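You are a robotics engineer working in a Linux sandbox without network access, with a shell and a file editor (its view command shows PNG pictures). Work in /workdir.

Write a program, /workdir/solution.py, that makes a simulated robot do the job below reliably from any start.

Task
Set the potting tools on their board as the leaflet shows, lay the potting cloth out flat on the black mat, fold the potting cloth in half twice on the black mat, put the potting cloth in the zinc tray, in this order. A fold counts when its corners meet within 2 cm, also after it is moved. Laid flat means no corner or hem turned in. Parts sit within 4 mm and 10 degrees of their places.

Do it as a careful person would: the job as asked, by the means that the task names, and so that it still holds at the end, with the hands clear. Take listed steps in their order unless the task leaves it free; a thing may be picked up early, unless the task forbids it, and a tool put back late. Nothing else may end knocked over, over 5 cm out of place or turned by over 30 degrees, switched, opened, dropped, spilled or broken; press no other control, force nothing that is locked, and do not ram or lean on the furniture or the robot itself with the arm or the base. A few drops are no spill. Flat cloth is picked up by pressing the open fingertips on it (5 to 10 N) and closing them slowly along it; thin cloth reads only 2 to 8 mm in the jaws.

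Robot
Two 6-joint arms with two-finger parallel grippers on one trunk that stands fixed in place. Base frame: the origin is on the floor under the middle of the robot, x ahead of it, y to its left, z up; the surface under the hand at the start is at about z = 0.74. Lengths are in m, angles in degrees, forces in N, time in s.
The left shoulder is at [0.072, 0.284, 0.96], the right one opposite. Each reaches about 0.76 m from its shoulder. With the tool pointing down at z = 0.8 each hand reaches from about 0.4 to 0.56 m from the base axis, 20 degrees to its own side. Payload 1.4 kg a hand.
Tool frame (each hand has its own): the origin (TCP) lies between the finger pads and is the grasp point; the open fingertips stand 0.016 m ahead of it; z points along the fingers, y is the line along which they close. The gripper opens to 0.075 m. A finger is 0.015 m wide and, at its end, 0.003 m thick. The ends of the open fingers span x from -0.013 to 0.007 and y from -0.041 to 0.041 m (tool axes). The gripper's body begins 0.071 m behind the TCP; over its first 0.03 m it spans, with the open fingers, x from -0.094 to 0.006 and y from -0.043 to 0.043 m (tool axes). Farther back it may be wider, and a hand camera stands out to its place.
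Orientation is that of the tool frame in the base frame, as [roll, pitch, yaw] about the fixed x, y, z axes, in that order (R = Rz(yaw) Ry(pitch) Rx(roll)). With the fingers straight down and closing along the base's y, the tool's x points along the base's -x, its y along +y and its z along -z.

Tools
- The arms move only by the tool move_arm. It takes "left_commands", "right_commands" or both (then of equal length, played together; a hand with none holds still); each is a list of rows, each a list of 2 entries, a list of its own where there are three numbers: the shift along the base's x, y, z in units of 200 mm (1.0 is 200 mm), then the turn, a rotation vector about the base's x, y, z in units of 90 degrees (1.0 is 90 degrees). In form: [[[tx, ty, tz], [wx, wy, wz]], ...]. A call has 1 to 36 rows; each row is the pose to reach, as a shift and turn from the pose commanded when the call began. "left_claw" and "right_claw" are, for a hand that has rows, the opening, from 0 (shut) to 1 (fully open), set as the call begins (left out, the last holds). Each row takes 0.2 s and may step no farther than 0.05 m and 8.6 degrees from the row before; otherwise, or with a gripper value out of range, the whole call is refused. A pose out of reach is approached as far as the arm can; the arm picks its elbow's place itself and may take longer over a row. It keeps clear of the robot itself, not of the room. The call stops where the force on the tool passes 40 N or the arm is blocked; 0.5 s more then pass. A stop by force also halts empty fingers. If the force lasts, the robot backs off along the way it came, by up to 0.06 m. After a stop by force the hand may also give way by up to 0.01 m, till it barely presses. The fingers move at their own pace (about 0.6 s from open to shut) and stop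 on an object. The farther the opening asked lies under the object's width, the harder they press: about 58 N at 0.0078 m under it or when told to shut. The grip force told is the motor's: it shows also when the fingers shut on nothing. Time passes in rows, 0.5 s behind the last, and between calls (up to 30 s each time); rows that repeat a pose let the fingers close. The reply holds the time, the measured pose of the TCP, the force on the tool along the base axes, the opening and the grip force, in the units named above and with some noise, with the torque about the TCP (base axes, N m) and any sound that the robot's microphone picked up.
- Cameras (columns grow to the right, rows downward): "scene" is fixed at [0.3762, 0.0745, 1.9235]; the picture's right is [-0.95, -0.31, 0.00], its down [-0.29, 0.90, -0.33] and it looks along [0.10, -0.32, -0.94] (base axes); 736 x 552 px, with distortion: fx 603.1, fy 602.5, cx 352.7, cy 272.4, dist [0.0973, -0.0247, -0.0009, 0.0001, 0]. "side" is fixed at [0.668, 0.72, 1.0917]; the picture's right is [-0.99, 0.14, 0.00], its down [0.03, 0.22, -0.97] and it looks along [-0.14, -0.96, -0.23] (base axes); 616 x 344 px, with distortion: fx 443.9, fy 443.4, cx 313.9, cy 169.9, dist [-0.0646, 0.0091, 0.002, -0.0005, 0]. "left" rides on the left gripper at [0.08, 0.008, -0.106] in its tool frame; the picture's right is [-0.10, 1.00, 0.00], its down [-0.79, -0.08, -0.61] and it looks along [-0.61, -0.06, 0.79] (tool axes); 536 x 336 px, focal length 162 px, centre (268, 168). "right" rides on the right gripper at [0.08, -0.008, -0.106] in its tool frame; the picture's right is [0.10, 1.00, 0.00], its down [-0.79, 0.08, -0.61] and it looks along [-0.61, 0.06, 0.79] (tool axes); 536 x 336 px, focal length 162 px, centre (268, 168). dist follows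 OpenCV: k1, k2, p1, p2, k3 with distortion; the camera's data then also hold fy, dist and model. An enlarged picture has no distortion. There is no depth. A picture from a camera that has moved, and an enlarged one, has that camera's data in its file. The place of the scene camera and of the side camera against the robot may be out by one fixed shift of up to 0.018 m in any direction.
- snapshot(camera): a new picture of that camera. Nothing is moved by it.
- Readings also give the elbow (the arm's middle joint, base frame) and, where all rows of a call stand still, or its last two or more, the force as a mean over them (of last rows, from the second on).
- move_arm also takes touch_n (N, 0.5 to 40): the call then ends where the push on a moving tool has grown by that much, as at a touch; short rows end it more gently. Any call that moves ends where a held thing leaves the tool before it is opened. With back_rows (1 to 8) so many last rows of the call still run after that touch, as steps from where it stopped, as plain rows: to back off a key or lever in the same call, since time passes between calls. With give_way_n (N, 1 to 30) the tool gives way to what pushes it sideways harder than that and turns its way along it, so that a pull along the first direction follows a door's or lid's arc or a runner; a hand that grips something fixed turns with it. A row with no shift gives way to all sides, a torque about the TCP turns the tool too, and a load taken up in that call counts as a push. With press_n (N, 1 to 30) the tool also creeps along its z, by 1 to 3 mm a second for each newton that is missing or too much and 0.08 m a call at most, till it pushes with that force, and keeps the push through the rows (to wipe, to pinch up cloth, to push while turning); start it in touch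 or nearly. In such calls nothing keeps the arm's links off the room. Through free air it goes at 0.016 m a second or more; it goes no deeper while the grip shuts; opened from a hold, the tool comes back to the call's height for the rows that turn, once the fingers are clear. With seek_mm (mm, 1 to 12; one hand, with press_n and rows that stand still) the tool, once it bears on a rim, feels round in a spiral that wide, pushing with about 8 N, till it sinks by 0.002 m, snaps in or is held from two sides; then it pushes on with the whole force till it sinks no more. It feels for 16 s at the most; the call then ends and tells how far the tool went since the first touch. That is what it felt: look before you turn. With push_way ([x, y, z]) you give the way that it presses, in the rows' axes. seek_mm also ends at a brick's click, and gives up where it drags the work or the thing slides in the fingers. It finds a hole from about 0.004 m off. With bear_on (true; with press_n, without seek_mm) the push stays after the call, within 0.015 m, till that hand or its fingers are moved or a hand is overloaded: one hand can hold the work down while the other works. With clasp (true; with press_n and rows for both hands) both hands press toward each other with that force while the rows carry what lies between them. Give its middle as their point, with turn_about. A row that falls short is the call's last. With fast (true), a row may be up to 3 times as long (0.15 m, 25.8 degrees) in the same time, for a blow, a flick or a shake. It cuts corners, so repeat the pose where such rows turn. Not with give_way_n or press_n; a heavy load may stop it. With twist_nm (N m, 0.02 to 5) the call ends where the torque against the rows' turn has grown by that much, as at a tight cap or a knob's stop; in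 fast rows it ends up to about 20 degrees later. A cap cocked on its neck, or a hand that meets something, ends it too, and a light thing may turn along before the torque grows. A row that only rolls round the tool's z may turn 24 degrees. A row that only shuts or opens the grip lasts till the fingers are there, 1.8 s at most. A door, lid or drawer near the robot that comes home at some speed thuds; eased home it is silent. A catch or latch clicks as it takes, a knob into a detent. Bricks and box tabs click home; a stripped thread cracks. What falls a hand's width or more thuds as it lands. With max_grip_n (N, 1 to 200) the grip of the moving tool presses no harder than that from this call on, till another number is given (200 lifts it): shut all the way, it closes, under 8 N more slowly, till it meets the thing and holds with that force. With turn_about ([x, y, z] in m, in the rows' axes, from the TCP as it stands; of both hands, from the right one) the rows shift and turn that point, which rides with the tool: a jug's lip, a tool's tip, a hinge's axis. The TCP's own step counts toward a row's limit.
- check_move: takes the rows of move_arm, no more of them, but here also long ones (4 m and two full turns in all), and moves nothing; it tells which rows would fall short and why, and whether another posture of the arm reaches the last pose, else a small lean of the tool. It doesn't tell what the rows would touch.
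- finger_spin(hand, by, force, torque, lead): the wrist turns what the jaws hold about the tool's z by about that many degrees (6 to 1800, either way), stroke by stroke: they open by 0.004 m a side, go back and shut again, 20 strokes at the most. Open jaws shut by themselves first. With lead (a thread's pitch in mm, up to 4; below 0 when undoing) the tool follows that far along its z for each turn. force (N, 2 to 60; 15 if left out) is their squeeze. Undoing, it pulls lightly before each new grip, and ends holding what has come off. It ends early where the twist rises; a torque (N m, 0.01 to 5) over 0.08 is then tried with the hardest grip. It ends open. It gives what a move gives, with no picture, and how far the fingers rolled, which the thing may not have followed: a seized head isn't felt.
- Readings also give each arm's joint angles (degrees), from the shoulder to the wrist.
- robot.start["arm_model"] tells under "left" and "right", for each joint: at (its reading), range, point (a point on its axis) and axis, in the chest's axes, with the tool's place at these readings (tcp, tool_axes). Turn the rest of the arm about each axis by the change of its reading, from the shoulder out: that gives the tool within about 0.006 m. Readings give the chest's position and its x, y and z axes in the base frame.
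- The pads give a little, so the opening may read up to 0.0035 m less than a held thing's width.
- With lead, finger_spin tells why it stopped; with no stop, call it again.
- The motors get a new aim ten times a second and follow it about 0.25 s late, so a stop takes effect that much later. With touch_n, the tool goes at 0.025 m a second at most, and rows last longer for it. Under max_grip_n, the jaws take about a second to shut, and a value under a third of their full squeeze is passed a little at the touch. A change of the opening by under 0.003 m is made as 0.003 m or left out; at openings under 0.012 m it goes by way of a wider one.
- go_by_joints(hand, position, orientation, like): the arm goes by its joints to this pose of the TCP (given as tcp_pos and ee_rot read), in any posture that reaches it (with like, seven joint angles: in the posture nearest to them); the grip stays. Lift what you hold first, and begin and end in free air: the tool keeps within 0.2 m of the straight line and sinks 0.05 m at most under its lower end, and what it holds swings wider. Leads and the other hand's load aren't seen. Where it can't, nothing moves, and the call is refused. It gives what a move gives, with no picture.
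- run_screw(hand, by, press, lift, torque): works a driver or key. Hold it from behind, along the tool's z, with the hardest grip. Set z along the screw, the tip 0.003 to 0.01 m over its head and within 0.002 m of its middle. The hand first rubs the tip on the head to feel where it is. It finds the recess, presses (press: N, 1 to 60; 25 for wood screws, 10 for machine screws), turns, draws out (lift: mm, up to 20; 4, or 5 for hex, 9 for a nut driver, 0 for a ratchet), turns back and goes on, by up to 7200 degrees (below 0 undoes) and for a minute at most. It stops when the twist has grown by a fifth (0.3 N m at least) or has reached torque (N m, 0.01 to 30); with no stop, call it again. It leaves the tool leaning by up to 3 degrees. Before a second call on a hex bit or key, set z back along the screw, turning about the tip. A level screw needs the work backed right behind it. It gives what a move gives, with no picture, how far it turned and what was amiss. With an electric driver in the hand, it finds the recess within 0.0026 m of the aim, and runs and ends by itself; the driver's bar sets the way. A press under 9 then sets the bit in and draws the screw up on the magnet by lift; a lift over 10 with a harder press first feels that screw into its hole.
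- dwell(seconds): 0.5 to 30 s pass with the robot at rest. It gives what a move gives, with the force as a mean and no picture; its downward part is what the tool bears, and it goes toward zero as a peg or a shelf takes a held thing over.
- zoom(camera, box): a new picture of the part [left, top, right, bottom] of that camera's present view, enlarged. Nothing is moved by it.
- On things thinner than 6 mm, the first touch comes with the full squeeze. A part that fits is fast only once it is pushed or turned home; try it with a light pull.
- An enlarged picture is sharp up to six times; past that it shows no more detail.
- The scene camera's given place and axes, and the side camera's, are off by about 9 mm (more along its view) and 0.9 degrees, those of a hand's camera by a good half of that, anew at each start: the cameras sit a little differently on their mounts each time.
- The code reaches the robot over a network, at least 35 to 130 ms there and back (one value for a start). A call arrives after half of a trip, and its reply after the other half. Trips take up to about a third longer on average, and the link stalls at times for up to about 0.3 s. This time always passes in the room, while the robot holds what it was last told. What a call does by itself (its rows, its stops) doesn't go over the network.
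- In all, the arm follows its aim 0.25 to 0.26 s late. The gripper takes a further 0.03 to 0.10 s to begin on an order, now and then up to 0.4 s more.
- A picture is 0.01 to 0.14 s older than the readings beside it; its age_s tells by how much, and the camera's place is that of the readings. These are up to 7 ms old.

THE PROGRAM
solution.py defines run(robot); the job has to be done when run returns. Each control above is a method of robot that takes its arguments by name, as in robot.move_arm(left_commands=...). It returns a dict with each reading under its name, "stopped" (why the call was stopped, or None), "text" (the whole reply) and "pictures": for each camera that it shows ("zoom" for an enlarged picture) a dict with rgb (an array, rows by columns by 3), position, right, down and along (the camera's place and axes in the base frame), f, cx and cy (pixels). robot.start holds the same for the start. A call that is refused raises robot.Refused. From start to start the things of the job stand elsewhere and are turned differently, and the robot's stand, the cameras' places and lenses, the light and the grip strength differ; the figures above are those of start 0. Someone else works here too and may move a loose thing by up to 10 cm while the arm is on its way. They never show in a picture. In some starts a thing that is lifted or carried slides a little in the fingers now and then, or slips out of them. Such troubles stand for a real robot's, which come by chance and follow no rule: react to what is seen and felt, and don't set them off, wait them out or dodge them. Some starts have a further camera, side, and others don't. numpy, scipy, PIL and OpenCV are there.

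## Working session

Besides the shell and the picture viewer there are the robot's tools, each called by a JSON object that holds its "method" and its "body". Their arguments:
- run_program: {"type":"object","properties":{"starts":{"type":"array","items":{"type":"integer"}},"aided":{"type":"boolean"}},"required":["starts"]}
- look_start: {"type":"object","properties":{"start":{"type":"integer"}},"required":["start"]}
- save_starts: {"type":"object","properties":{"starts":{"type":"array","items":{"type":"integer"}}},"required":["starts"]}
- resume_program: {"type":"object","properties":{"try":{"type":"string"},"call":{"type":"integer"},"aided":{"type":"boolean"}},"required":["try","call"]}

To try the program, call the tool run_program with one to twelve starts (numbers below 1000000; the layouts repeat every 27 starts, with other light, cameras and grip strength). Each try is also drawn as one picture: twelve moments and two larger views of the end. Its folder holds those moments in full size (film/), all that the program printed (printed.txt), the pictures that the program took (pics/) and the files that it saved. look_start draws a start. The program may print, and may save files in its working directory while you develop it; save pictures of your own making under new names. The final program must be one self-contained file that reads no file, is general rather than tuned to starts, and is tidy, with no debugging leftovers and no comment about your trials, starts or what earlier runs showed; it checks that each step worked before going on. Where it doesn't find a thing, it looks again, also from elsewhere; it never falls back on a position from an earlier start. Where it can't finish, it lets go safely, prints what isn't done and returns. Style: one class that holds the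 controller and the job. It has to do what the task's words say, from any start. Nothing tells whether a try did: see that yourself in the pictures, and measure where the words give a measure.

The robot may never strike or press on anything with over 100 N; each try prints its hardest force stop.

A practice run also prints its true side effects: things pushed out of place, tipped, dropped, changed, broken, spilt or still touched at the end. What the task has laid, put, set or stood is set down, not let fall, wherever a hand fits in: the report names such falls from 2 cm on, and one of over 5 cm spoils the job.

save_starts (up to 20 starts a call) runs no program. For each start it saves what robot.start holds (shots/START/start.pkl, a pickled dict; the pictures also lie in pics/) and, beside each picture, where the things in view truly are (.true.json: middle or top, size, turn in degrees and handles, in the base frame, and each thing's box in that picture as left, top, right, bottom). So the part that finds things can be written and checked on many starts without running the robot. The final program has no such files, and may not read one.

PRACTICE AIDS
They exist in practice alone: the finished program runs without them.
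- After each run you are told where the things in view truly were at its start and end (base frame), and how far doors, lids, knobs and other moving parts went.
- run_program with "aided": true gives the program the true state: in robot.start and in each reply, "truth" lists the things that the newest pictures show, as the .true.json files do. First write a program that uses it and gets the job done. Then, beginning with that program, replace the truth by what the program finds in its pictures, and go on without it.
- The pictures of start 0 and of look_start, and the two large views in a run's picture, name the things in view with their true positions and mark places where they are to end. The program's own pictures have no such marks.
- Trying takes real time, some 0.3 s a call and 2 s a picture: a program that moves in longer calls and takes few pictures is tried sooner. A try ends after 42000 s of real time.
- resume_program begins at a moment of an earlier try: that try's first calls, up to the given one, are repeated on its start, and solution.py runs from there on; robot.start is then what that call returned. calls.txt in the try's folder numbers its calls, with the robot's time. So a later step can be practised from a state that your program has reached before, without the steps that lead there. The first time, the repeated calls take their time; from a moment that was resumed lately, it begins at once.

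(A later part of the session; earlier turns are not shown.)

```bash
cd /workdir && grep -n "def crowding" -A4 src/*.py; cat > e27.py <<'EOF'
from ed import *
between('src/e_cloth_vision.py','def squareness(','def rolled_side(','''def squareness(view, yaw, whole, unironed):
    """The corners of an outspread cloth and their ranks round from a heading, how much is missing at each, and how much sides and diagonals are short.

    By rank, whole tells the corners that lay flat before they went out of sight, and unironed what a corner lacked before it was ironed.
    One that has yielded to the iron is no longer turned in, though its tip may stand up."""
    corners = hem_corners(view)
    for corner in view.corners:
        k = np.linalg.norm(corners - corner.tip, axis=1).argmin()
        if corner.own > 0.5 and norm(corners[k] - corner.tip) < 0.02:
            corners[k] = corner.tip
    sides, tree = np.roll(corners, -1, 0) - corners, cKDTree(view.outline)
    ranks = np.argsort(np.argsort([wrap(heading(c - corners.mean(0)) - yaw) for c in corners]))
    marks = corners[:, None] + np.linspace(0.1, 0.9, 25)[:, None] * sides[:, None]
    notches = (tree.query(marks)[0] * (plan_sample(view, view.mask + view.unknown, marks) < 0.5)).max(1)
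    lacking, nearest = tree.query(corners)
    hidden = plan_sample(view, view.unknown, view.outline[None, nearest])[0] > 0
    missing = np.maximum(lacking - hidden * np.where(whole[ranks], 0.08, 0.022) - 0.009 * (lacking < unironed[ranks] - 0.004), 0)
    found = NS(corners=corners, middle=corners.mean(0), ranks=ranks, missing=missing, notches=notches,
               short=CLOTH_SIDE - np.linalg.norm(sides, axis=1),
               slack=CLOTH_SIDE * math.sqrt(2) - np.linalg.norm(np.roll(corners, 2, 0) - corners, axis=1))
    share = view.share + hidden @ (lacking / CLOTH_SIDE) ** 2
    found.flaw = max(*missing, *notches, *np.abs(found.short), *0.7 * found.slack, 0.25 * (0.995 - share))
    pleated = found.short.reshape(2, 2).max(0).min() < 0.036 and found.flaw < 0.17 and max(*missing, *notches) < 0.045
    found.outspread = view.share > 0.58 and (pleated or (view.share > 0.8 and found.flaw < 0.09))
    return found


''')
s=open('src/e_cloth_vision.py').read();i=s.index('def towed(')
open('src/e_cloth_vision.py','w').write(s[:i]+'''def towed(point, by):
    """The pose that the strip takes when it lies along x round the origin and is drawn at a point."""
    middle, swing, spread = np.zeros(3), 0.0, 0.35 * HALF_SIDE ** 2
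    for _ in range(5):
        arm = point - middle
        step = np.cross(arm, by)[2] / 5 / (spread + arm @ arm)
        middle, point, swing = point + by / 5 - turn(step * UP) @ arm, point + by / 5, swing + step
    return flat_pose(*middle, swing)


def strip_pulls():
    """The strokes by which the strip is steered, in its own frame: where they begin and end, and the poses that they give it."""
    starts, runs = np.array([(np.r_[HALF_SIDE - 0.028, HALF_SIDE / 2 - 0.028, 0] * (x, y, 0), np.r_[run * direction(angle), 0] * (x, y, 0))
                             for x, y, angle, run in itertools.product((1, -1), (1, -1), np.radians(range(0, 101, 20)), (0.03, 0.06, 0.095, 0.13))]).swapaxes(0, 1)
    return NS(starts=starts, ends=starts + runs, moves=np.array([towed(*pull) for pull in zip(starts, runs)]))
''')
between('src/q_fold.py','    def steer_strip(','    def arrange_strip(','''    def steer_strip(self, strip, place):
        """Draws the strip by a corner, as the first of the few strokes that bring it best to a place."""
        ground, pulls, shape = self.ground_costs(), strip_pulls(), box_grid((0, 0), (HALF_SIDE, HALF_SIDE / 2), HALF_SIDE / 3)
        start, yaw = flat_pose(*strip.middle, 0.0, heading(across(strip.facing))), heading(across(strip.facing)) + place.swing
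        T, spent, firsts, ratings = start[None], np.zeros(1), np.arange(len(pulls.moves))[None], np.full(len(pulls.moves), math.inf)
        for _ in range(5):
            tips = np.array([placed(T, pulls.starts), placed(T, pulls.ends)])
            reach = np.min([np.linalg.norm((tips - SHOULDER[h])[..., :2], axis=3).max(0) for h in HANDS], 0)
            cramped = 3 * np.maximum(0.03 - map_value(ground, ground.room, tips), 0) + 0.03 * map_value(ground, ground.cost, tips)
            spent = (spent[:, None] + 0.03 + cramped.sum(0) + np.interp(reach, [0.57, 0.62, 0.64], [0, 0.03, 0.5])).ravel()
            T, firsts = (T[:, None] @ pulls.moves).reshape(-1, 4, 4), np.broadcast_to(firsts, reach.shape).ravel()
            points = placed(T, shape)
            spent += 0.15 * map_value(ground, ground.cost, points).mean(1) + 2 * np.maximum(0.03 - map_value(ground, ground.free, points).min(1), 0)
            total = spent + 0.7 * np.arccos(np.clip(T[:, :2, 0] @ direction(yaw), -1, 1)) + 2 * np.linalg.norm(T[:, :2, 3] - place.middle, axis=1)
            np.minimum.at(ratings, firsts, total)
            best = np.argsort(total)[:120]
            T, spent, firsts = T[best], spent[best], firsts[best, None]
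        starts, ends = (apply(start, points)[:, :2] for points in (pulls.starts, pulls.ends))
        return any(self.draw_cloth(starts[k], ends[k] - starts[k]) for k in np.argsort(ratings)[:25])

''')
sub('src/q_fold.py','best.cost + 0.5 + 0.15 * attempt','best.cost + 0.5 + 0.04 * attempt ** 2')
between('src/p_cloth.py','    def smooth(self','            goal, rolled = self.best_square','''    def smooth(self, trailing, strokes):
        """Strokes the cloth outward until it lies square on the mat, or gets no better; gives the last view of it and its state."""
        worn, ironed, unironed, whole, least, pulls = np.zeros(4), np.zeros(4), np.zeros(4), np.zeros(4, bool), [], 0
        for count in range(strokes + 1):
            view = self.cloth_in_sight()
            state = view and squareness(view, heading(self.mat[:, 0]), whole, unironed)
            if not state or not state.outspread or count == strokes:
                break
            whole[state.ranks] = state.missing < FLAT_FLAW
''')
sub('src/p_cloth.py','''(len(least) > 5 and least[-1] > 0.85 * least[-6]):''','''(count > 4 and least[-1] > 0.85 * least[-6] and state.flaw > 1.4 * FLAT_FLAW):''')
sub('src/p_cloth.py','''(np.roll(worn[state.ranks], 2) + ironed[state.ranks] > 0.4)''','''(np.roll(worn[state.ranks], 2) + ironed[state.ranks] + (count > 5) > 0.4)''')
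sub('src/p_cloth.py','''                    ironed[state.ranks[k]] += 1
''','''                    ironed[state.ranks[k]] += 1
                    unironed[state.ranks[k]] = max(unironed[state.ranks[k]], turned_in[k])
''')
sub('src/p_cloth.py','''                    worn = self.draw_corner(state, goal, worn)
            view = self.cloth_in_sight()
        return view
''','''                    worn = self.draw_corner(state, goal, worn)
        return view, state
''')
sub('src/p_cloth.py','''            view, smoothed = self.cloth_in_sight(), not overturn
            view = self.smooth(view, trailing) if smoothed else view
            if view is None:
                continue
            state = squareness(view)
''','''            view, state = self.smooth(trailing, 0 if overturn else 20)
            if view is None:
                continue
''')
between('src/p_cloth.py','            overturn = smoothed and','        return None\n','''            overturn = not overturn and view.share > 0.93 and state.missing.max() > max(1.4 * FLAT_FLAW, state.short.max())
            changed = stalled == 5 or not widest - 0.25 < view.share < min(widest + 0.04, 0.9)
            stalled, widest = (0, view.share) if changed else (stalled + 1, widest)
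            for fetching in (3, 8, 50):
                grips = self.choose_grips(view, trailing, rng, 0.03 + 0.07 * stalled, fetching, stalled < 5 or view.share > 0.68)
                dev_round(self, view, grips); overturn and log('   OVERTURN')  # DEV
                if grips and not self.fetch_edge(grips):
                    trailing, turns = self.spread_once(view, grips, overturn), turns + overturn
                    break
                view = self.cloth_in_sight() or view
''')
between('src/p_cloth.py','    def spread_once(','        for hand in grips:\n            grip = self.take_edge','''    def fetch_edge(self, grips):
        """Strokes a spot that is to be held but lies too far off nearer; tells whether it did."""
        return any(norm(grip.point - grip.spot) > 0 and self.draw_cloth(grip.spot + 0.008 * across(grip.along), grip.point - grip.spot, gap=0.035)
                   for grip in grips.values())

    def spread_once(self, view, grips, overturn):
        """Takes the cloth by its edge, with both hands or one, and lays it down anew; gives the way that its free side trails."""
        held = {}
''')
sub('src/p_cloth.py','def reach_for(self, hand, spots):','def reach_for(self, hand, spots, fetching):')
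sub('src/p_cloth.py','one that is too far off has to be stroked nearer first."""','one that is too far off has to be stroked nearer first, at that cost."""')
sub('src/p_cloth.py','np.where(fetched, 3 + 40 * excess, efforts)','np.where(fetched, fetching + 40 * excess, efforts)')
sub('src/p_cloth.py','def choose_grips(self, view, trailing, rng, noise, both=True):','def choose_grips(self, view, trailing, rng, noise, fetching, both):')
sub('src/p_cloth.py','self.reach_for(hand, spots)','self.reach_for(hand, spots, fetching)')
sub('src/p_cloth.py','''    def grip_anew(self, hand, grip, camera):
        """The grip at about the same place as a camera shows the cloth now, or None."""''','''    def grip_anew(self, hand, grip, camera, berth):
        """The grip at about the same place as a camera shows the cloth now, so much farther from the other arm if it is near; or None."""''')
sub('src/p_cloth.py','''        cost += (3 * (3 - (T[:, :3, :3] * grip.pose[:3, :3]).sum((1, 2)))
                 + 2 * crowding(self.arms_apart({hand: T, OTHER[hand]: self.where(OTHER[hand])[None]}, PINCH_GAP)))''','''        apart = self.arms_apart({hand: T, OTHER[hand]: self.where(OTHER[hand])[None]}, PINCH_GAP)
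        cost += 3 * (3 - (T[:, :3, :3] * grip.pose[:3, :3]).sum((1, 2))) + crowding(apart) + np.minimum(crowding(apart - berth), 20)''')
sub('src/p_cloth.py','self.grip_anew(hand, grip, "scene")','self.grip_anew(hand, grip, "scene", 0.015 * attempt)')
sub('src/p_cloth.py','self.grip_anew(hand, grip, hand)','self.grip_anew(hand, grip, hand, 0.015 * attempt)')
EOF
cat ed.py; python e27.py; tail -32 src/p_cloth.py; ls runs/087_start58 | grep ck
```

```text
src/d_space.py:78:def crowding(apart):
src/d_space.py-79-    """The cost of bringing the two arms this near to each other."""
src/d_space.py-80-    return 30 * np.maximum(0.045 - apart, 0) + 100 * (apart < 0.012)
src/d_space.py-81-
src/d_space.py-82-
def sub(f,a,b,n=1):
    s=open('/workdir/'+f).read();assert s.count(a)>=1 and (n==0 or s.count(a)==n),(f,s.count(a),a[:60]);open('/workdir/'+f,'w').write(s.replace(a,b))
def between(f,a,b,new):
    s=open('/workdir/'+f).read();i=s.index(a);k=len(s) if b is None else s.index(b,i);open('/workdir/'+f,'w').write(s[:i]+new+s[k:])
                    break
                if turned_in[k] > FLAT_FLAW and ironed[state.ranks[k]] < 2 and self.iron_corner(state, k):
                    ironed[state.ranks[k]] += 1
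                    unironed[state.ranks[k]] = max(unironed[state.ranks[k]], turned_in[k])
                else:
                    worn = self.draw_corner(state, goal, worn)
        return view, state

    def lay_flat(self):
        """Lays the cloth out until it lies flat on the mat; gives the view of it, or None.

        A corner that stays turned in can only be ironed out from above, so the cloth is then turned over."""
        rng, trailing, self.heap = np.random.default_rng(int(self.reading["clock"])), np.zeros(2), []
        stalled, widest, turns, overturn = 0, 0.0, 0, False
        for _ in self.spreads:
            view, state = self.smooth(trailing, 0 if overturn else 20)
            if view is None:
                continue
            overhang = distance_to(solid(self.mat, (*MAT_HALF, 0.1)), lift_to(state.corners, MAT_Z)).max()
            if state.outspread and state.flaw < FLAT_FLAW * min(1.4 + 0.3 * turns, 2.3) and overhang < 0.04:
                return view
            overturn = not overturn and view.share > 0.93 and state.missing.max() > max(1.4 * FLAT_FLAW, state.short.max())
            changed = stalled == 5 or not widest - 0.25 < view.share < min(widest + 0.04, 0.9)
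            stalled, widest = (0, view.share) if changed else (stalled + 1, widest)
            for fetching in (3, 8, 50):
                grips = self.choose_grips(view, trailing, rng, 0.03 + 0.07 * stalled, fetching, stalled < 5 or view.share > 0.68)
                dev_round(self, view, grips); overturn and log('   OVERTURN')  # DEV
                if grips and not self.fetch_edge(grips):
                    trailing, turns = self.spread_once(view, grips, overturn), turns + overturn
                    break
                view = self.cloth_in_sight() or view
        return None
ck_1125.pkl
ck_1157.pkl
ck_708.pkl
```

```bash
cd /workdir && cat > t130.py <<'EOF'
# planning-only run of folds and strip steering over layouts
exec(open('t115.py').read().split('\nif __name__')[0])
def synth(j,C):
    grid=plan_points(j.mat[:2,3],.36);n=len(grid);m=cv2.fillPoly(np.zeros((n,n),np.uint8),[np.round((C-grid[0,0])/PLAN_STEP).astype(np.int32)],1)
    tones=np.dstack([.2*m,-.3*m,4.5+0*m]).astype(np.float32);return cloth_view(grid[0,0],tones,np.zeros((n,n),bool))
def ready(i,seed=0):
    j=jittered(i,seed);j.poses={x.name:j.board@x.seat for x in KIT};j.heap=[]
    def drag(by): j.tray=shifted(j.tray,by)
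    j.drag_tray=drag;j.clear_tray();return j
def rect(mid,way,a,b): return np.array([mid+way*a*x+across(way)*b*y for x,y in ((1,1),(-1,1),(-1,-1),(1,-1))])
def dev_strip(*a): pass
def one(i,seed):
    j=ready(i,seed);rng=np.random.default_rng(seed+i)
    C=j.best_square(rect(j.mat[:2,3],direction(heading(j.mat[:,0])+rng.normal(0,.1)),HALF_SIDE,HALF_SIDE))+rng.normal(0,.01,2);v=synth(j,C)
    g=j.crease_grips(v,hem_corners(v),range(4),[HEM_INSET]*4)
    if not g: return 'NO GRIP'
    bad=direction(rng.uniform(0,6.3));P=j.plan_folds(g,FIRST_FOLD,lambda w:.9*(w@bad<0)-.2*w@j.to_tray())
    if not P: return 'NO FOLD'
    p=P[0];S=NS(T=flat_pose(*p.middle,0,heading(across(p.way))),n=[]);base=lift_to(rect(np.zeros(2),np.r_[1.,0],HALF_SIDE,HALF_SIDE/2),0.)
    j.cloth_in_sight=lambda:synth(j,apply(S.T,base)[:,:2])
    def stroke(hand,T,by,gap,swing):
        pt=apply(inverse(S.T),apply(T,FINGERTIP)*[1,1,0]);S.T=S.T@towed(pt,lift_to(by*rng.uniform(.85,1),0.)@S.T[:3,:3])
        S.n.append('%s%.0f'%(hand[0],norm(by)*1e3));S.front=min(getattr(S,'front',1),apply(inverse(j.table_frame())@S.T,base)[:,0].min()+MAT_HALF[0])
    j.stroke=stroke;t0=time.time();r=j.arrange_strip(p.way);s='f1 %.1f way %d: %s front %.0f (%.0fs)'%(p.cost,np.degrees(heading(p.way)),' '.join(S.n),getattr(S,'front',0)*1e3,time.time()-t0)
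    if not r: return s+' NO STRIP'
    Q=j.second_folds(*r);return s+(' f2 %.1f way %d'%(Q[0].cost,np.degrees(heading(Q[0].way))) if Q else ' NO FOLD2')
if __name__=='__main__':
  for i in eval(sys.argv[1]):
    for seed in eval(sys.argv[2]): print(i,seed,one(i,seed),flush=True)
EOF
(python t130.py "range(0,14)" "[1]" > tmp/a.txt 2>&1 &  python t130.py "range(14,27)" "[1]" > tmp/b.txt 2>&1; wait); cat tmp/a.txt tmp/b.txt
```

```text
0 1 NO GRIP
1 1 f1 2.1 way 1: r95 r60 l130 l30 front 7 (24s) f2 2.9 way -149
2 1 f1 1.8 way 179: l130 l95 l130 front 19 (17s) f2 1.8 way 155
3 1 f1 2.6 way 0: r130 l30 l95 front 14 (19s) f2 3.8 way -142
4 1 f1 2.0 way 179: r130 r30 l30 l30 r30 l30 r30 l95 l95 front -70 (31s) f2 3.4 way 157
5 1 f1 1.5 way -177: r130 l130 front 31 (16s) f2 2.6 way 145
6 1 f1 3.3 way -44: l60 l60 l130 front 17 (5s) f2 3.1 way 176
7 1 f1 2.2 way -1: r95 l130 l60 l30 l30 l30 front -15 (24s) f2 2.9 way -160
8 1 f1 1.7 way -49: l95 l60 front 15 (8s) f2 2.9 way -167
9 1 f1 2.7 way -2: r60 l130 l30 l95 front -23 (19s) f2 3.5 way -155
10 1 f1 2.3 way 0: l95 l130 l95 l60 front 1 (18s) f2 3.0 way -163
11 1 f1 1.9 way 0: r130 l130 l60 front 11 (19s) f2 2.4 way -152
12 1 f1 1.6 way -177: r60 l130 l130 front -6 (18s) f2 1.8 way 155
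13 1 f1 1.5 way 3: r95 l60 r95 r130 front -23 (25s) f2 2.0 way -162
14 1 f1 2.0 way 0: r130 l30 r95 l95 r130 r60 front -32 (27s) f2 2.6 way 172
15 1 f1 1.6 way 176: r60 r30 l130 l130 front -34 (16s) f2 1.9 way 155
16 1 f1 1.5 way 178: l130 r130 front 28 (15s) f2 3.2 way 138
17 1 f1 1.9 way -2: l95 r95 r60 r60 l95 r95 front -20 (32s) f2 1.6 way -170
18 1 f1 2.2 way -2: r95 l95 l95 front 22 (18s) f2 3.1 way -150
19 1 f1 1.5 way -178: r130 l95 l60 l60 front -34 (22s) f2 2.4 way 149
20 1 f1 1.7 way 2: r60 r130 r95 front 18 (20s) f2 2.4 way -147
21 1 f1 1.8 way 179: l95 l95 l95 front -17 (12s) f2 1.7 way 150
22 1 f1 1.8 way 0: r60 l130 r60 l60 r95 front -26 (27s) f2 2.7 way -151
23 1 f1 1.5 way 179: l130 l130 front 3 (13s) f2 2.1 way 141
24 1 f1 1.6 way -177: r60 l95 l130 front 21 (16s) f2 2.0 way 149
25 1 f1 1.6 way -179: l130 l60 l95 l30 l130 front 37 (14s) f2 2.0 way 171
26 1 f1 1.6 way 179: l30 r60 r130 l130 l95 r60 front -37 (33s) f2 4.2 way 159
```

```bash
cd /workdir && cat > t131.py <<'EOF'
exec(open('t130.py').read().split('\nif __name__==')[0])
_d=PottingJob.draw_cloth
def draw(j,p,by,*a,**k):
    r=_d(j,p,by,*a,**k);print('     ',r,np.round(p,3),np.round(by*1e3),'reach %.3f'%min(max(norm(q-SHOULDER[h][:2]) for q in (p,p+by)) for h in HANDS));return r
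PottingJob.draw_cloth=draw
def dev_strip(j,v,s,flaw,here,best): print('facing %d mid %s here %.1f/%.1f best %.1f/%.1f swing %d mid %s'%(np.degrees(heading(s.facing)),s.middle.round(3),here.cost,here.grip,best.cost,best.grip,np.degrees(best.swing),best.middle.round(3)),j.mat[:2,3])
print(one(int(sys.argv[1]),int(sys.argv[2])))
EOF
python t131.py 4 1; python t131.py 7 1
```

```text
facing 179 mid [0.426 0.078] here 73.1/70.9 best 2.6/1.6 swing 90 mid [0.524 0.092] [0.5384 0.1058]
      True [ 0.491 -0.083] [128.  21.] reach 0.608
facing -156 mid [0.477 0.056] here 72.9/70.7 best 2.4/1.6 swing 59 mid [0.524 0.092] [0.5384 0.1058]
      True [ 0.601 -0.065] [30. -3.] reach 0.616
facing -152 mid [0.496 0.044] here 73.1/71.0 best 2.5/1.6 swing 50 mid [0.538 0.092] [0.5384 0.1058]
      True [0.482 0.217] [-14.  27.] reach 0.430
facing -150 mid [0.491 0.07 ] here 72.7/70.7 best 2.3/1.6 swing 59 mid [0.524 0.092] [0.5384 0.1058]
      False [ 0.627 -0.037] [100.  83.] reach 0.714
      True [0.355 0.176] [-28. -10.] reach 0.320
facing -145 mid [0.475 0.073] here 72.5/70.1 best 2.6/2.0 swing 50 mid [0.524 0.008] [0.5384 0.1058]
      False [ 0.62  -0.022] [118.  54.] reach 0.730
      False [ 0.62  -0.022] [93. 91.] reach 0.693
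      False [ 0.62  -0.022] [130.  10.] reach 0.748
      True [ 0.512 -0.096] [ 17. -25.] reach 0.502
facing -143 mid [0.483 0.051] here 72.4/70.3 best 2.4/1.6 swing 59 mid [0.538 0.078] [0.5384 0.1058]
      False [ 0.632 -0.038] [89. 95.] reach 0.704
      False [ 0.632 -0.038] [116.  58.] reach 0.743
      True [0.441 0.218] [-18.  24.] reach 0.389
facing -140 mid [0.473 0.077] here 72.3/69.9 best 2.3/1.6 swing 50 mid [0.524 0.092] [0.5384 0.1058]
      False [ 0.625 -0.006] [85. 98.] reach 0.682
      False [ 0.625 -0.006] [114.  63.] reach 0.720
      True [ 0.523 -0.089] [ 19. -23.] reach 0.517
facing -138 mid [0.484 0.052] here 72.2/70.1 best 2.3/1.7 swing 50 mid [0.524 0.05 ] [0.5384 0.1058]
      False [ 0.639 -0.024] [ 81. 102.] reach 0.696
      False [ 0.639 -0.024] [111.  68.] reach 0.736
      True [0.427 0.215] [-63.  71.] reach 0.376
facing -131 mid [0.446 0.123] here 6.7/1.6 best 2.4/1.6 swing 50 mid [0.524 0.064] [0.5384 0.1058]
      True [0.61  0.066] [50. 81.] reach 0.619
facing -112 mid [0.482 0.14 ] here 4.0/1.4 best 2.5/1.8 swing 20 mid [0.538 0.078] [0.5384 0.1058]
f1 2.0 way 179: r130 r30 l30 l30 r30 l30 r30 l95 l95 front -70 (28s) f2 3.4 way 157
facing -1 mid [0.46  0.142] here 70.7/68.5 best 2.4/1.6 swing -90 mid [0.474 0.142] [0.4884 0.1558]
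      True [ 0.389 -0.016] [-93.  20.] reach 0.435
facing -22 mid [0.419 0.126] here 70.4/68.3 best 2.4/1.7 swing -59 mid [0.488 0.086] [0.4884 0.1558]
      True [0.541 0.249] [110. -69.] reach 0.603
facing -47 mid [0.479 0.127] here 70.6/69.3 best 2.1/1.6 swing -29 mid [0.488 0.086] [0.4884 0.1558]
      True [0.316 0.068] [-32.  51.] reach 0.346
facing -59 mid [0.458 0.138] here 70.0/68.7 best 2.2/1.6 swing -29 mid [0.474 0.142] [0.4884 0.1558]
      True [0.563 0.275] [26. 15.] reach 0.529
facing -62 mid [0.476 0.156] here 70.1/69.0 best 2.2/1.6 swing -20 mid [0.474 0.156] [0.4884 0.1558]
      True [0.648 0.172] [  9. -29.] reach 0.618
facing -68 mid [0.483 0.149] here 69.4/68.7 best 2.1/1.6 swing -10 mid [0.488 0.086] [0.4884 0.1558]
      True [0.359 0.028] [-28. -11.] reach 0.404
facing -70 mid [0.462 0.133] here 2.4/1.4 best 2.1/1.6 swing -10 mid [0.488 0.072] [0.4884 0.1558]
f1 2.2 way -1: r95 l130 l60 l30 l30 l30 front -15 (22s) f2 2.9 way -160
```

```bash
cd /workdir && cat > t132.py <<'EOF'
exec(open('t130.py').read().split('\nif __name__==')[0])
j=ready(4);j.poses={};j.board=shifted(j.board,[0,2,0]);j.tray=shifted(j.tray,[0,-2,0])
xs=np.arange(.30,.60,.03);ys=np.arange(0,.33,.04)
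A=list(range(20,161,20));print('     ','  '.join('%-10d'%a for a in A))
for y in ys:
    row=[]
    for a in A:
        f=direction(np.radians(a));s=''
        for x in xs:
            pts=np.r_[x,y]+np.outer([HALF_SIDE/2-HEM_INSET,RIDGE_INSET-HALF_SIDE/2],f*int(sys.argv[1]))
            g=min(j.pinch_pair(dict(zip(HANDS,pts[::k])),dict.fromkeys(HANDS,heading(across(f))),FOLD_GAP)[1] for k in (1,-1))*.6
            s+='#' if g>20 else str(min(9,int(g*2)))
        row.append(s)
    print('%.2f '%y,'  '.join(row))
EOF
python t132.py 1 > tmp/a.txt & python t132.py -1 > tmp/b.txt; wait; cat tmp/a.txt tmp/b.txt
```

```text
      20          40          60          80          100         120         140         160       
0.00  ##########  #334######  222222####  222222222#  333322222#  #222223###  ###23#####  ##########
0.04  ##########  #324######  222222####  222222222#  44333332##  #22222####  ###3######  ##########
0.08  ##########  #323######  222223####  222222222#  33322223##  #22223####  ###4######  ##########
0.12  ##########  #333######  222223####  222222223#  2222222###  #3222#####  ##########  ##########
0.16  ##########  #334######  222223####  22222223##  222222####  #322######  ##########  ##########
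0.20  ##########  #334######  222234####  222222####  22222#####  #32#######  ##########  ##########
0.24  ##########  #334######  222234####  22222#####  2223######  #3########  ##########  ##########
0.28  ##########  #33#######  2223######  222#######  22########  ##########  ##########  ##########
0.32  ##########  ##########  2#########  2#########  ##########  ##########  ##########  ##########
      20          40          60          80          100         120         140         160       
0.00  ##########  ###23#####  #222223###  333322222#  222222222#  222222####  #334######  ##########
0.04  ##########  ###23#####  #222222###  322222222#  332222223#  222223####  #33#######  ##########
0.08  ##########  ###234####  #222222###  222222222#  33333222##  22222#####  #34#######  ##########
0.12  ##########  ###234####  #2222224##  222222222#  33333333##  22222#####  #3########  ##########
0.16  ##########  ###234####  #2222234##  222222222#  2222222###  2222######  ##########  ##########
0.20  ####5#####  ###234####  #222223###  222222223#  2222223###  322#######  ##########  ##########
0.24  ####5#####  ###234####  #222223###  22222223##  22222#####  33########  ##########  ##########
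0.28  ##########  ###33#####  #222234###  222222####  2222######  3#########  ##########  ##########
0.32  ##########  ###34#####  #22223####  22222#####  223#######  ##########  ##########  ##########
```

```bash
cd /workdir && grep -n "def placed" -A4 src/*.py; grep -n "def level_poses" -A8 src/*.py; grep -n "def wrap" -A3 src/*.py; grep -n "def direction" -A3 src/*.py; grep -n "def dev_strip" exp/plib.py | cut -c200-600; cat > e27.py <<'EOF'
from ed import *
between('src/e_cloth_vision.py','def towed(',None,'''def towed(point, by):
    """Where the strip's middle goes and how far the strip turns when it lies round the origin and is drawn at a point."""
    middle, swing, spread = np.zeros(2), 0.0, 0.35 * HALF_SIDE ** 2
    for _ in range(5):
        arm = point - middle
        step = across(arm) @ by / 5 / (spread + arm @ arm)
        middle, point, swing = point + by / 5 - turn(step * UP)[:2, :2] @ arm, point + by / 5, swing + step
    return [*middle, swing]


def strip_pulls(states):
    """For states (x, y, facing) of the strip: where the strokes by which it is steered begin and end, and the states that they lead to."""
    pulls = []
    for *signs, angle, run in itertools.product((1, -1), (1, -1), np.radians(range(-10, 91, 20)), (0.03, 0.06, 0.095, 0.13)):
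        point, by = np.multiply(signs, [HALF_SIDE / 2 - 0.028, HALF_SIDE - 0.028]), run * direction(angle) * signs
        pulls.append([[*point, 0], [*point + by, 0], towed(point, by)])
    T = np.array([flat_pose(*state, state[2]) for state in states])
    return [placed(T, points) for points in np.swapaxes(pulls, 0, 1)]
''')
between('src/q_fold.py','    def strip_places(','    def arrange_strip(','''    def strip_places(self, middles, yaws, margin):
        """The best few of these middles for the strip's second fold, for each of the ways that it may face; with their costs."""
        ground, places = self.ground_costs(), []
        reach = np.max([np.linalg.norm(middles - SHOULDER[h][:2], axis=1) for h in HANDS], 0)
        for facing in map(direction, yaws):
            cost = (6 * self.footprint_costs(ground, middles, facing, (HALF_SIDE / 2 + 0.01, HALF_SIDE + 0.01))
                    - 0.3 * facing @ self.to_tray() + 1.5 * facing[0] ** 2 + 5 * np.maximum(reach - 0.46, 0))
            for k in np.argsort(cost)[:25:8]:
                points = middles[k] + np.outer([HALF_SIDE / 2 - HEM_INSET, RIDGE_INSET - HALF_SIDE / 2 + margin], facing)
                grip = 0.6 * min(self.pinch_pair(dict(zip(HANDS, points[::s])), dict.fromkeys(HANDS, heading(across(facing))), FOLD_GAP)[1] for s in (1, -1))
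                places.append(NS(cost=cost[k] + grip, middle=middles[k], yaw=heading(facing), grip=grip))
        return sorted(places, key=lambda place: place.cost)

    def steer_strip(self, strip, places):
        """Draws the strip by a corner, as the first of the strokes that bring it at the least cost to a good one of these places."""
        ground, counts = self.ground_costs(), (17, 17, 49)
        origin, steps = np.r_[self.mat[:2, 3] - 0.16, heading(strip.facing) - 2.4], np.array([0.02, 0.02, 0.1])
        states = np.vstack([origin + steps * np.indices(counts).reshape(3, -1).T, [*strip.middle, heading(strip.facing)]])
        points = placed(np.array([flat_pose(x, y, 0.0, yaw) for x, y, yaw in states]), box_grid((0, 0), (HALF_SIDE / 2, HALF_SIDE), 0.06))
        lying = 0.1 * map_value(ground, ground.cost, points).mean(1) + 2 * np.maximum(0.025 - map_value(ground, ground.free, points).min(1), 0)
        amiss = np.min([0.15 * place.cost + 2 * np.maximum(np.abs(wrap(states[:, 2] - place.yaw)) - 0.05, 0)
                        + 4 * np.maximum(np.linalg.norm(states[:, :2] - place.middle, axis=1) - 0.02, 0)
                        for place in places if place.cost < places[0].cost + 0.5], 0)
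        *tips, after = strip_pulls(states)
        reach = np.min([np.max([np.linalg.norm(p[..., :2] - SHOULDER[h][:2], axis=2) for p in tips], 0) for h in HANDS], 0)
        effort = 0.04 + np.interp(reach, [0.58, 0.62, 0.64], [0, 0.03, 3])
        effort += sum(map_value(ground, 3 * np.maximum(0.03 - ground.room, 0) + 0.03 * ground.cost, p) for p in tips)
        cells, value = np.moveaxis((after - origin) / steps, 2, 0), lying + amiss
        for _ in range(7):
            ratings = effort + ndimage.map_coordinates(value[:-1].reshape(counts), cells, order=1, mode="nearest")
            value = lying + np.minimum(amiss, ratings.min(1))
        return any(self.draw_cloth(tips[0][-1, k, :2], (tips[1] - tips[0])[-1, k, :2]) for k in np.argsort(ratings[-1])[:25])

''')
sub('src/q_fold.py','''        for attempt in range(14):
            view = self.cloth_in_sight()
            strip = view''','''        places = self.strip_places(box_grid(self.mat[:2, 3], (0.14, 0.14), 0.014)[:, :2], heading(closed) + np.radians(range(-120, 121, 10)), 0.004)
        for attempt in range(16):
            view = self.cloth_in_sight()
            strip = view''')
sub('src/q_fold.py','''            closed, short, (here, best) = strip.facing, CLOTH_SIDE - strip.sides[[0, 2]], self.strip_places(strip)
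''','''            closed, short = strip.facing, CLOTH_SIDE - strip.sides[[0, 2]]
            here, best = self.strip_places(strip.middle[None], [heading(closed)], 0.0)[0], places[0]
''')
sub('src/q_fold.py','attempt == 13 and','attempt == 15 and')
sub('src/q_fold.py','best.cost + 0.5 + 0.04 * attempt ** 2','best.cost + 0.7 + 0.03 * attempt ** 2')
sub('src/q_fold.py','self.steer_strip(strip, best)','self.steer_strip(strip, places)')
sub('exp/plib.py','np.degrees(best.swing)','np.degrees(wrap(best.yaw-here.yaw))')
sub('t131.py','best.swing','wrap(best.yaw-here.yaw)')
EOF
python e27.py; python t131.py 4 1; (python t130.py "range(0,14)" "[1]" > tmp/a.txt 2>&1 &  python t130.py "range(14,27)" "[1]" > tmp/b.txt 2>&1; wait); cat tmp/a.txt tmp/b.txt
```

```text
src/d_space.py:40:def placed(T, points):
src/d_space.py-41-    """The points under each of the poses (m x n x 3)."""
src/d_space.py-42-    return points @ np.swapaxes(T[..., :3, :3], -1, -2) + T[..., None, :3, 3]
src/d_space.py-43-
src/d_space.py-44-
src/b_vision.py:177:def level_poses(places, yaws, base=None):
src/b_vision.py-178-    """Every place with every heading, as n x 4 x 4 poses; base turns the thing first."""
src/b_vision.py-179-    R = Rotation.from_rotvec(np.outer(yaws, UP)).as_matrix()
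src/b_vision.py-180-    T = np.tile(np.eye(4), (len(places), len(yaws), 1, 1))
src/b_vision.py-181-    T[..., :3, :3] = R if base is None else R @ base
src/b_vision.py-182-    T[..., :3, 3] = np.asarray(places)[:, None]
src/b_vision.py-183-    return T.reshape(-1, 4, 4)
src/b_vision.py-184-
src/b_vision.py-185-
src/a_geom.py:30:def wrap(a):
src/a_geom.py-31-    return (a + math.pi) % (2 * math.pi) - math.pi
src/a_geom.py-32-
src/a_geom.py-33-
src/a_geom.py:38:def direction(a):
src/a_geom.py-39-    return np.array([math.cos(a), math.sin(a)])
src/a_geom.py-40-
src/a_geom.py-41-
here %.1f/%.1f best %.1f/%.1f swing %d by %s'%(np.degrees(heading(s.facing)),here.cost,here.grip,best.cost,best.grip,np.degrees(best.swing),best.middle-s.middle),pairs(j))
facing 179 mid [0.426 0.078] here 73.1/70.9 best 2.1/1.6 swing 89 mid [0.524 0.12 ] [0.5384 0.1058]
0 1 NO GRIP
Traceback (most recent call last):
  File "/workdir/t130.py", line 29, in <module>
    for seed in eval(sys.argv[2]): print(i,seed,one(i,seed),flush=True)
                                                ~~~^^^^^^^^
  File "/workdir/t130.py", line 24, in one
    j.stroke=stroke;t0=time.time();r=j.arrange_strip(p.way);s='f1 %.1f way %d: %s front %.0f (%.0fs)'%(p.cost,np.degrees(heading(p.way)),' '.join(S.n),getattr(S,'front',0)*1e3,time.time()-t0)
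                                     ~~~~~~~~~~~~~~~^^^^^^^
  File "/workdir/tmp/_all.py", line 3086, in arrange_strip
    self.steer_strip(strip, places)
    ~~~~~~~~~~~~~~~~^^^^^^^^^^^^^^^
  File "/workdir/tmp/_all.py", line 3069, in steer_strip
    return any(self.draw_cloth(tips[0][-1, k, :2], (tips[1] - tips[0])[-1, k, :2]) for k in np.argsort(ratings[-1])[:25])
  File "/workdir/tmp/_all.py", line 3069, in <genexpr>
    return any(self.draw_cloth(tips[0][-1, k, :2], (tips[1] - tips[0])[-1, k, :2]) for k in np.argsort(ratings[-1])[:25])
               ~~~~~~~~~~~~~~~^^^^^^^^^^^^^^^^^^^^^^^^^^^^^^^^^^^^^^^^^^^^^^^^^^^^
  File "/workdir/tmp/_all.py", line 2832, in draw_cloth
    self.stroke(hand, T, by, gap, swing)
    ~~~~~~~~~~~^^^^^^^^^^^^^^^^^^^^^^^^^
  File "/workdir/t130.py", line 22, in stroke
    pt=apply(inverse(S.T),apply(T,FINGERTIP)*[1,1,0]);S.T=S.T@towed(pt,lift_to(by*rng.uniform(.85,1),0.)@S.T[:3,:3])
                                                              ~~~~~^^^^^^^^^^^^^^^^^^^^^^^^^^^^^^^^^^^^^^^^^^^^^^^^^
  File "/workdir/tmp/_all.py", line 904, in towed
    arm = point - middle
          ~~~~~~^~~~~~~~
ValueError: operands could not be broadcast together with shapes (3,) (2,) 
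Traceback (most recent call last):
  File "/workdir/t130.py", line 29, in <module>
    for seed in eval(sys.argv[2]): print(i,seed,one(i,seed),flush=True)
                                                ~~~^^^^^^^^
  File "/workdir/t130.py", line 24, in one
    j.stroke=stroke;t0=time.time();r=j.arrange_strip(p.way);s='f1 %.1f way %d: %s front %.0f (%.0fs)'%(p.cost,np.degrees(heading(p.way)),' '.join(S.n),getattr(S,'front',0)*1e3,time.time()-t0)
                                     ~~~~~~~~~~~~~~~^^^^^^^
  File "/workdir/tmp/_all.py", line 3086, in arrange_strip
    self.steer_strip(strip, places)
    ~~~~~~~~~~~~~~~~^^^^^^^^^^^^^^^
  File "/workdir/tmp/_all.py", line 3069, in steer_strip
    return any(self.draw_cloth(tips[0][-1, k, :2], (tips[1] - tips[0])[-1, k, :2]) for k in np.argsort(ratings[-1])[:25])
  File "/workdir/tmp/_all.py", line 3069, in <genexpr>
    return any(self.draw_cloth(tips[0][-1, k, :2], (tips[1] - tips[0])[-1, k, :2]) for k in np.argsort(ratings[-1])[:25])
               ~~~~~~~~~~~~~~~^^^^^^^^^^^^^^^^^^^^^^^^^^^^^^^^^^^^^^^^^^^^^^^^^^^^
  File "/workdir/tmp/_all.py", line 2832, in draw_cloth
    self.stroke(hand, T, by, gap, swing)
    ~~~~~~~~~~~^^^^^^^^^^^^^^^^^^^^^^^^^
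  File "/workdir/t130.py", line 22, in stroke
    pt=apply(inverse(S.T),apply(T,FINGERTIP)*[1,1,0]);S.T=S.T@towed(pt,lift_to(by*rng.uniform(.85,1),0.)@S.T[:3,:3])
                                                              ~~~~~^^^^^^^^^^^^^^^^^^^^^^^^^^^^^^^^^^^^^^^^^^^^^^^^^
  File "/workdir/tmp/_all.py", line 904, in towed
    arm = point - middle
          ~~~~~~^~~~~~~~
ValueError: operands could not be broadcast together with shapes (3,) (2,) Traceback (most recent call last):
  File "/workdir/t131.py", line 7, in <module>
    print(one(int(sys.argv[1]),int(sys.argv[2])))
          ~~~^^^^^^^^^^^^^^^^^^^^^^^^^^^^^^^^^^^
  File "<string>", line 24, in one
  File "/workdir/tmp/_all.py", line 3086, in arrange_strip
    self.steer_strip(strip, places)
    ~~~~~~~~~~~~~~~~^^^^^^^^^^^^^^^
  File "/workdir/tmp/_all.py", line 3069, in steer_strip
    return any(self.draw_cloth(tips[0][-1, k, :2], (tips[1] - tips[0])[-1, k, :2]) for k in np.argsort(ratings[-1])[:25])
  File "/workdir/tmp/_all.py", line 3069, in <genexpr>
    return any(self.draw_cloth(tips[0][-1, k, :2], (tips[1] - tips[0])[-1, k, :2]) for k in np.argsort(ratings[-1])[:25])
               ~~~~~~~~~~~~~~~^^^^^^^^^^^^^^^^^^^^^^^^^^^^^^^^^^^^^^^^^^^^^^^^^^^^
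  File "/workdir/t131.py", line 4, in draw
    r=_d(j,p,by,*a,**k);print('     ',r,np.round(p,3),np.round(by*1e3),'reach %.3f'%min(max(norm(q-SHOULDER[h][:2]) for q in (p,p+by)) for h in HANDS));return r
  File "/workdir/tmp/_all.py", line 2832, in draw_cloth
    self.stroke(hand, T, by, gap, swing)
    ~~~~~~~~~~~^^^^^^^^^^^^^^^^^^^^^^^^^
  File "<string>", line 22, in stroke
  File "/workdir/tmp/_all.py", line 904, in towed
    arm = point - middle
          ~~~~~~^~~~~~~~
ValueError: operands could not be broadcast together with shapes (3,) (2,) 
```

```bash
cd /workdir && wc -l src/*.py && cat t130.py && cat t131.py && cat exp/p1.py
```

```text
   211 src/a_geom.py
   256 src/b_vision.py
   114 src/c_body.py
    99 src/d_space.py
   237 src/e_cloth_vision.py
   329 src/f_items.py
   291 src/g_arms.py
   187 src/h_plan.py
   487 src/k_items.py
   209 src/m_room.py
   515 src/p_cloth.py
   348 src/q_fold.py
    57 src/r_job.py
     5 src/z_run.py
  3345 total
# planning-only run of folds and strip steering over layouts
exec(open('t115.py').read().split('\nif __name__')[0])
def synth(j,C):
    grid=plan_points(j.mat[:2,3],.36);n=len(grid);m=cv2.fillPoly(np.zeros((n,n),np.uint8),[np.round((C-grid[0,0])/PLAN_STEP).astype(np.int32)],1)
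    tones=np.dstack([.2*m,-.3*m,4.5+0*m]).astype(np.float32);return cloth_view(grid[0,0],tones,np.zeros((n,n),bool))
def ready(i,seed=0):
    j=jittered(i,seed);j.poses={x.name:j.board@x.seat for x in KIT};j.heap=[]
    def drag(by): j.tray=shifted(j.tray,by)
    j.drag_tray=drag;j.clear_tray();return j
def rect(mid,way,a,b): return np.array([mid+way*a*x+across(way)*b*y for x,y in ((1,1),(-1,1),(-1,-1),(1,-1))])
def dev_strip(*a): pass
def one(i,seed):
    j=ready(i,seed);rng=np.random.default_rng(seed+i)
    C=j.best_square(rect(j.mat[:2,3],direction(heading(j.mat[:,0])+rng.normal(0,.1)),HALF_SIDE,HALF_SIDE))+rng.normal(0,.01,2);v=synth(j,C)
    g=j.crease_grips(v,hem_corners(v),range(4),[HEM_INSET]*4)
    if not g: return 'NO GRIP'
    bad=direction(rng.uniform(0,6.3));P=j.plan_folds(g,FIRST_FOLD,lambda w:.9*(w@bad<0)-.2*w@j.to_tray())
    if not P: return 'NO FOLD'
    p=P[0];S=NS(T=flat_pose(*p.middle,0,heading(across(p.way))),n=[]);base=lift_to(rect(np.zeros(2),np.r_[1.,0],HALF_SIDE,HALF_SIDE/2),0.)
    j.cloth_in_sight=lambda:synth(j,apply(S.T,base)[:,:2])
    def stroke(hand,T,by,gap,swing):
        pt=apply(inverse(S.T),apply(T,FINGERTIP)*[1,1,0]);S.T=S.T@towed(pt,lift_to(by*rng.uniform(.85,1),0.)@S.T[:3,:3])
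        S.n.append('%s%.0f'%(hand[0],norm(by)*1e3));S.front=min(getattr(S,'front',1),apply(inverse(j.table_frame())@S.T,base)[:,0].min()+MAT_HALF[0])
    j.stroke=stroke;t0=time.time();r=j.arrange_strip(p.way);s='f1 %.1f way %d: %s front %.0f (%.0fs)'%(p.cost,np.degrees(heading(p.way)),' '.join(S.n),getattr(S,'front',0)*1e3,time.time()-t0)
    if not r: return s+' NO STRIP'
    Q=j.second_folds(*r);return s+(' f2 %.1f way %d'%(Q[0].cost,np.degrees(heading(Q[0].way))) if Q else ' NO FOLD2')
if __name__=='__main__':
  for i in eval(sys.argv[1]):
    for seed in eval(sys.argv[2]): print(i,seed,one(i,seed),flush=True)
exec(open('t130.py').read().split('\nif __name__==')[0])
_d=PottingJob.draw_cloth
def draw(j,p,by,*a,**k):
    r=_d(j,p,by,*a,**k);print('     ',r,np.round(p,3),np.round(by*1e3),'reach %.3f'%min(max(norm(q-SHOULDER[h][:2]) for q in (p,p+by)) for h in HANDS));return r
PottingJob.draw_cloth=draw
def dev_strip(j,v,s,flaw,here,best): print('facing %d mid %s here %.1f/%.1f best %.1f/%.1f swing %d mid %s'%(np.degrees(heading(s.facing)),s.middle.round(3),here.cost,here.grip,best.cost,best.grip,np.degrees(wrap(best.yaw-here.yaw)),best.middle.round(3)),j.mat[:2,3])
print(one(int(sys.argv[1]),int(sys.argv[2])))
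_stage=dev_stage
def dev_stage(j,name,arg=None):
    _stage(j,name,arg)
    if name=='items': j.robot._cap[0]=j.reading['clock']+1000
    if name=='fold1' and not getattr(j,'once',0): j.once=1;j.robot._cap[0]=j.reading['clock']+620
def run(robot):
    j=PottingJob(Counted(robot));j.keep=0;j.robot._cap[0]=1500
    log('UNDONE',guarded(j.perform));guarded(dev_done,j)
```

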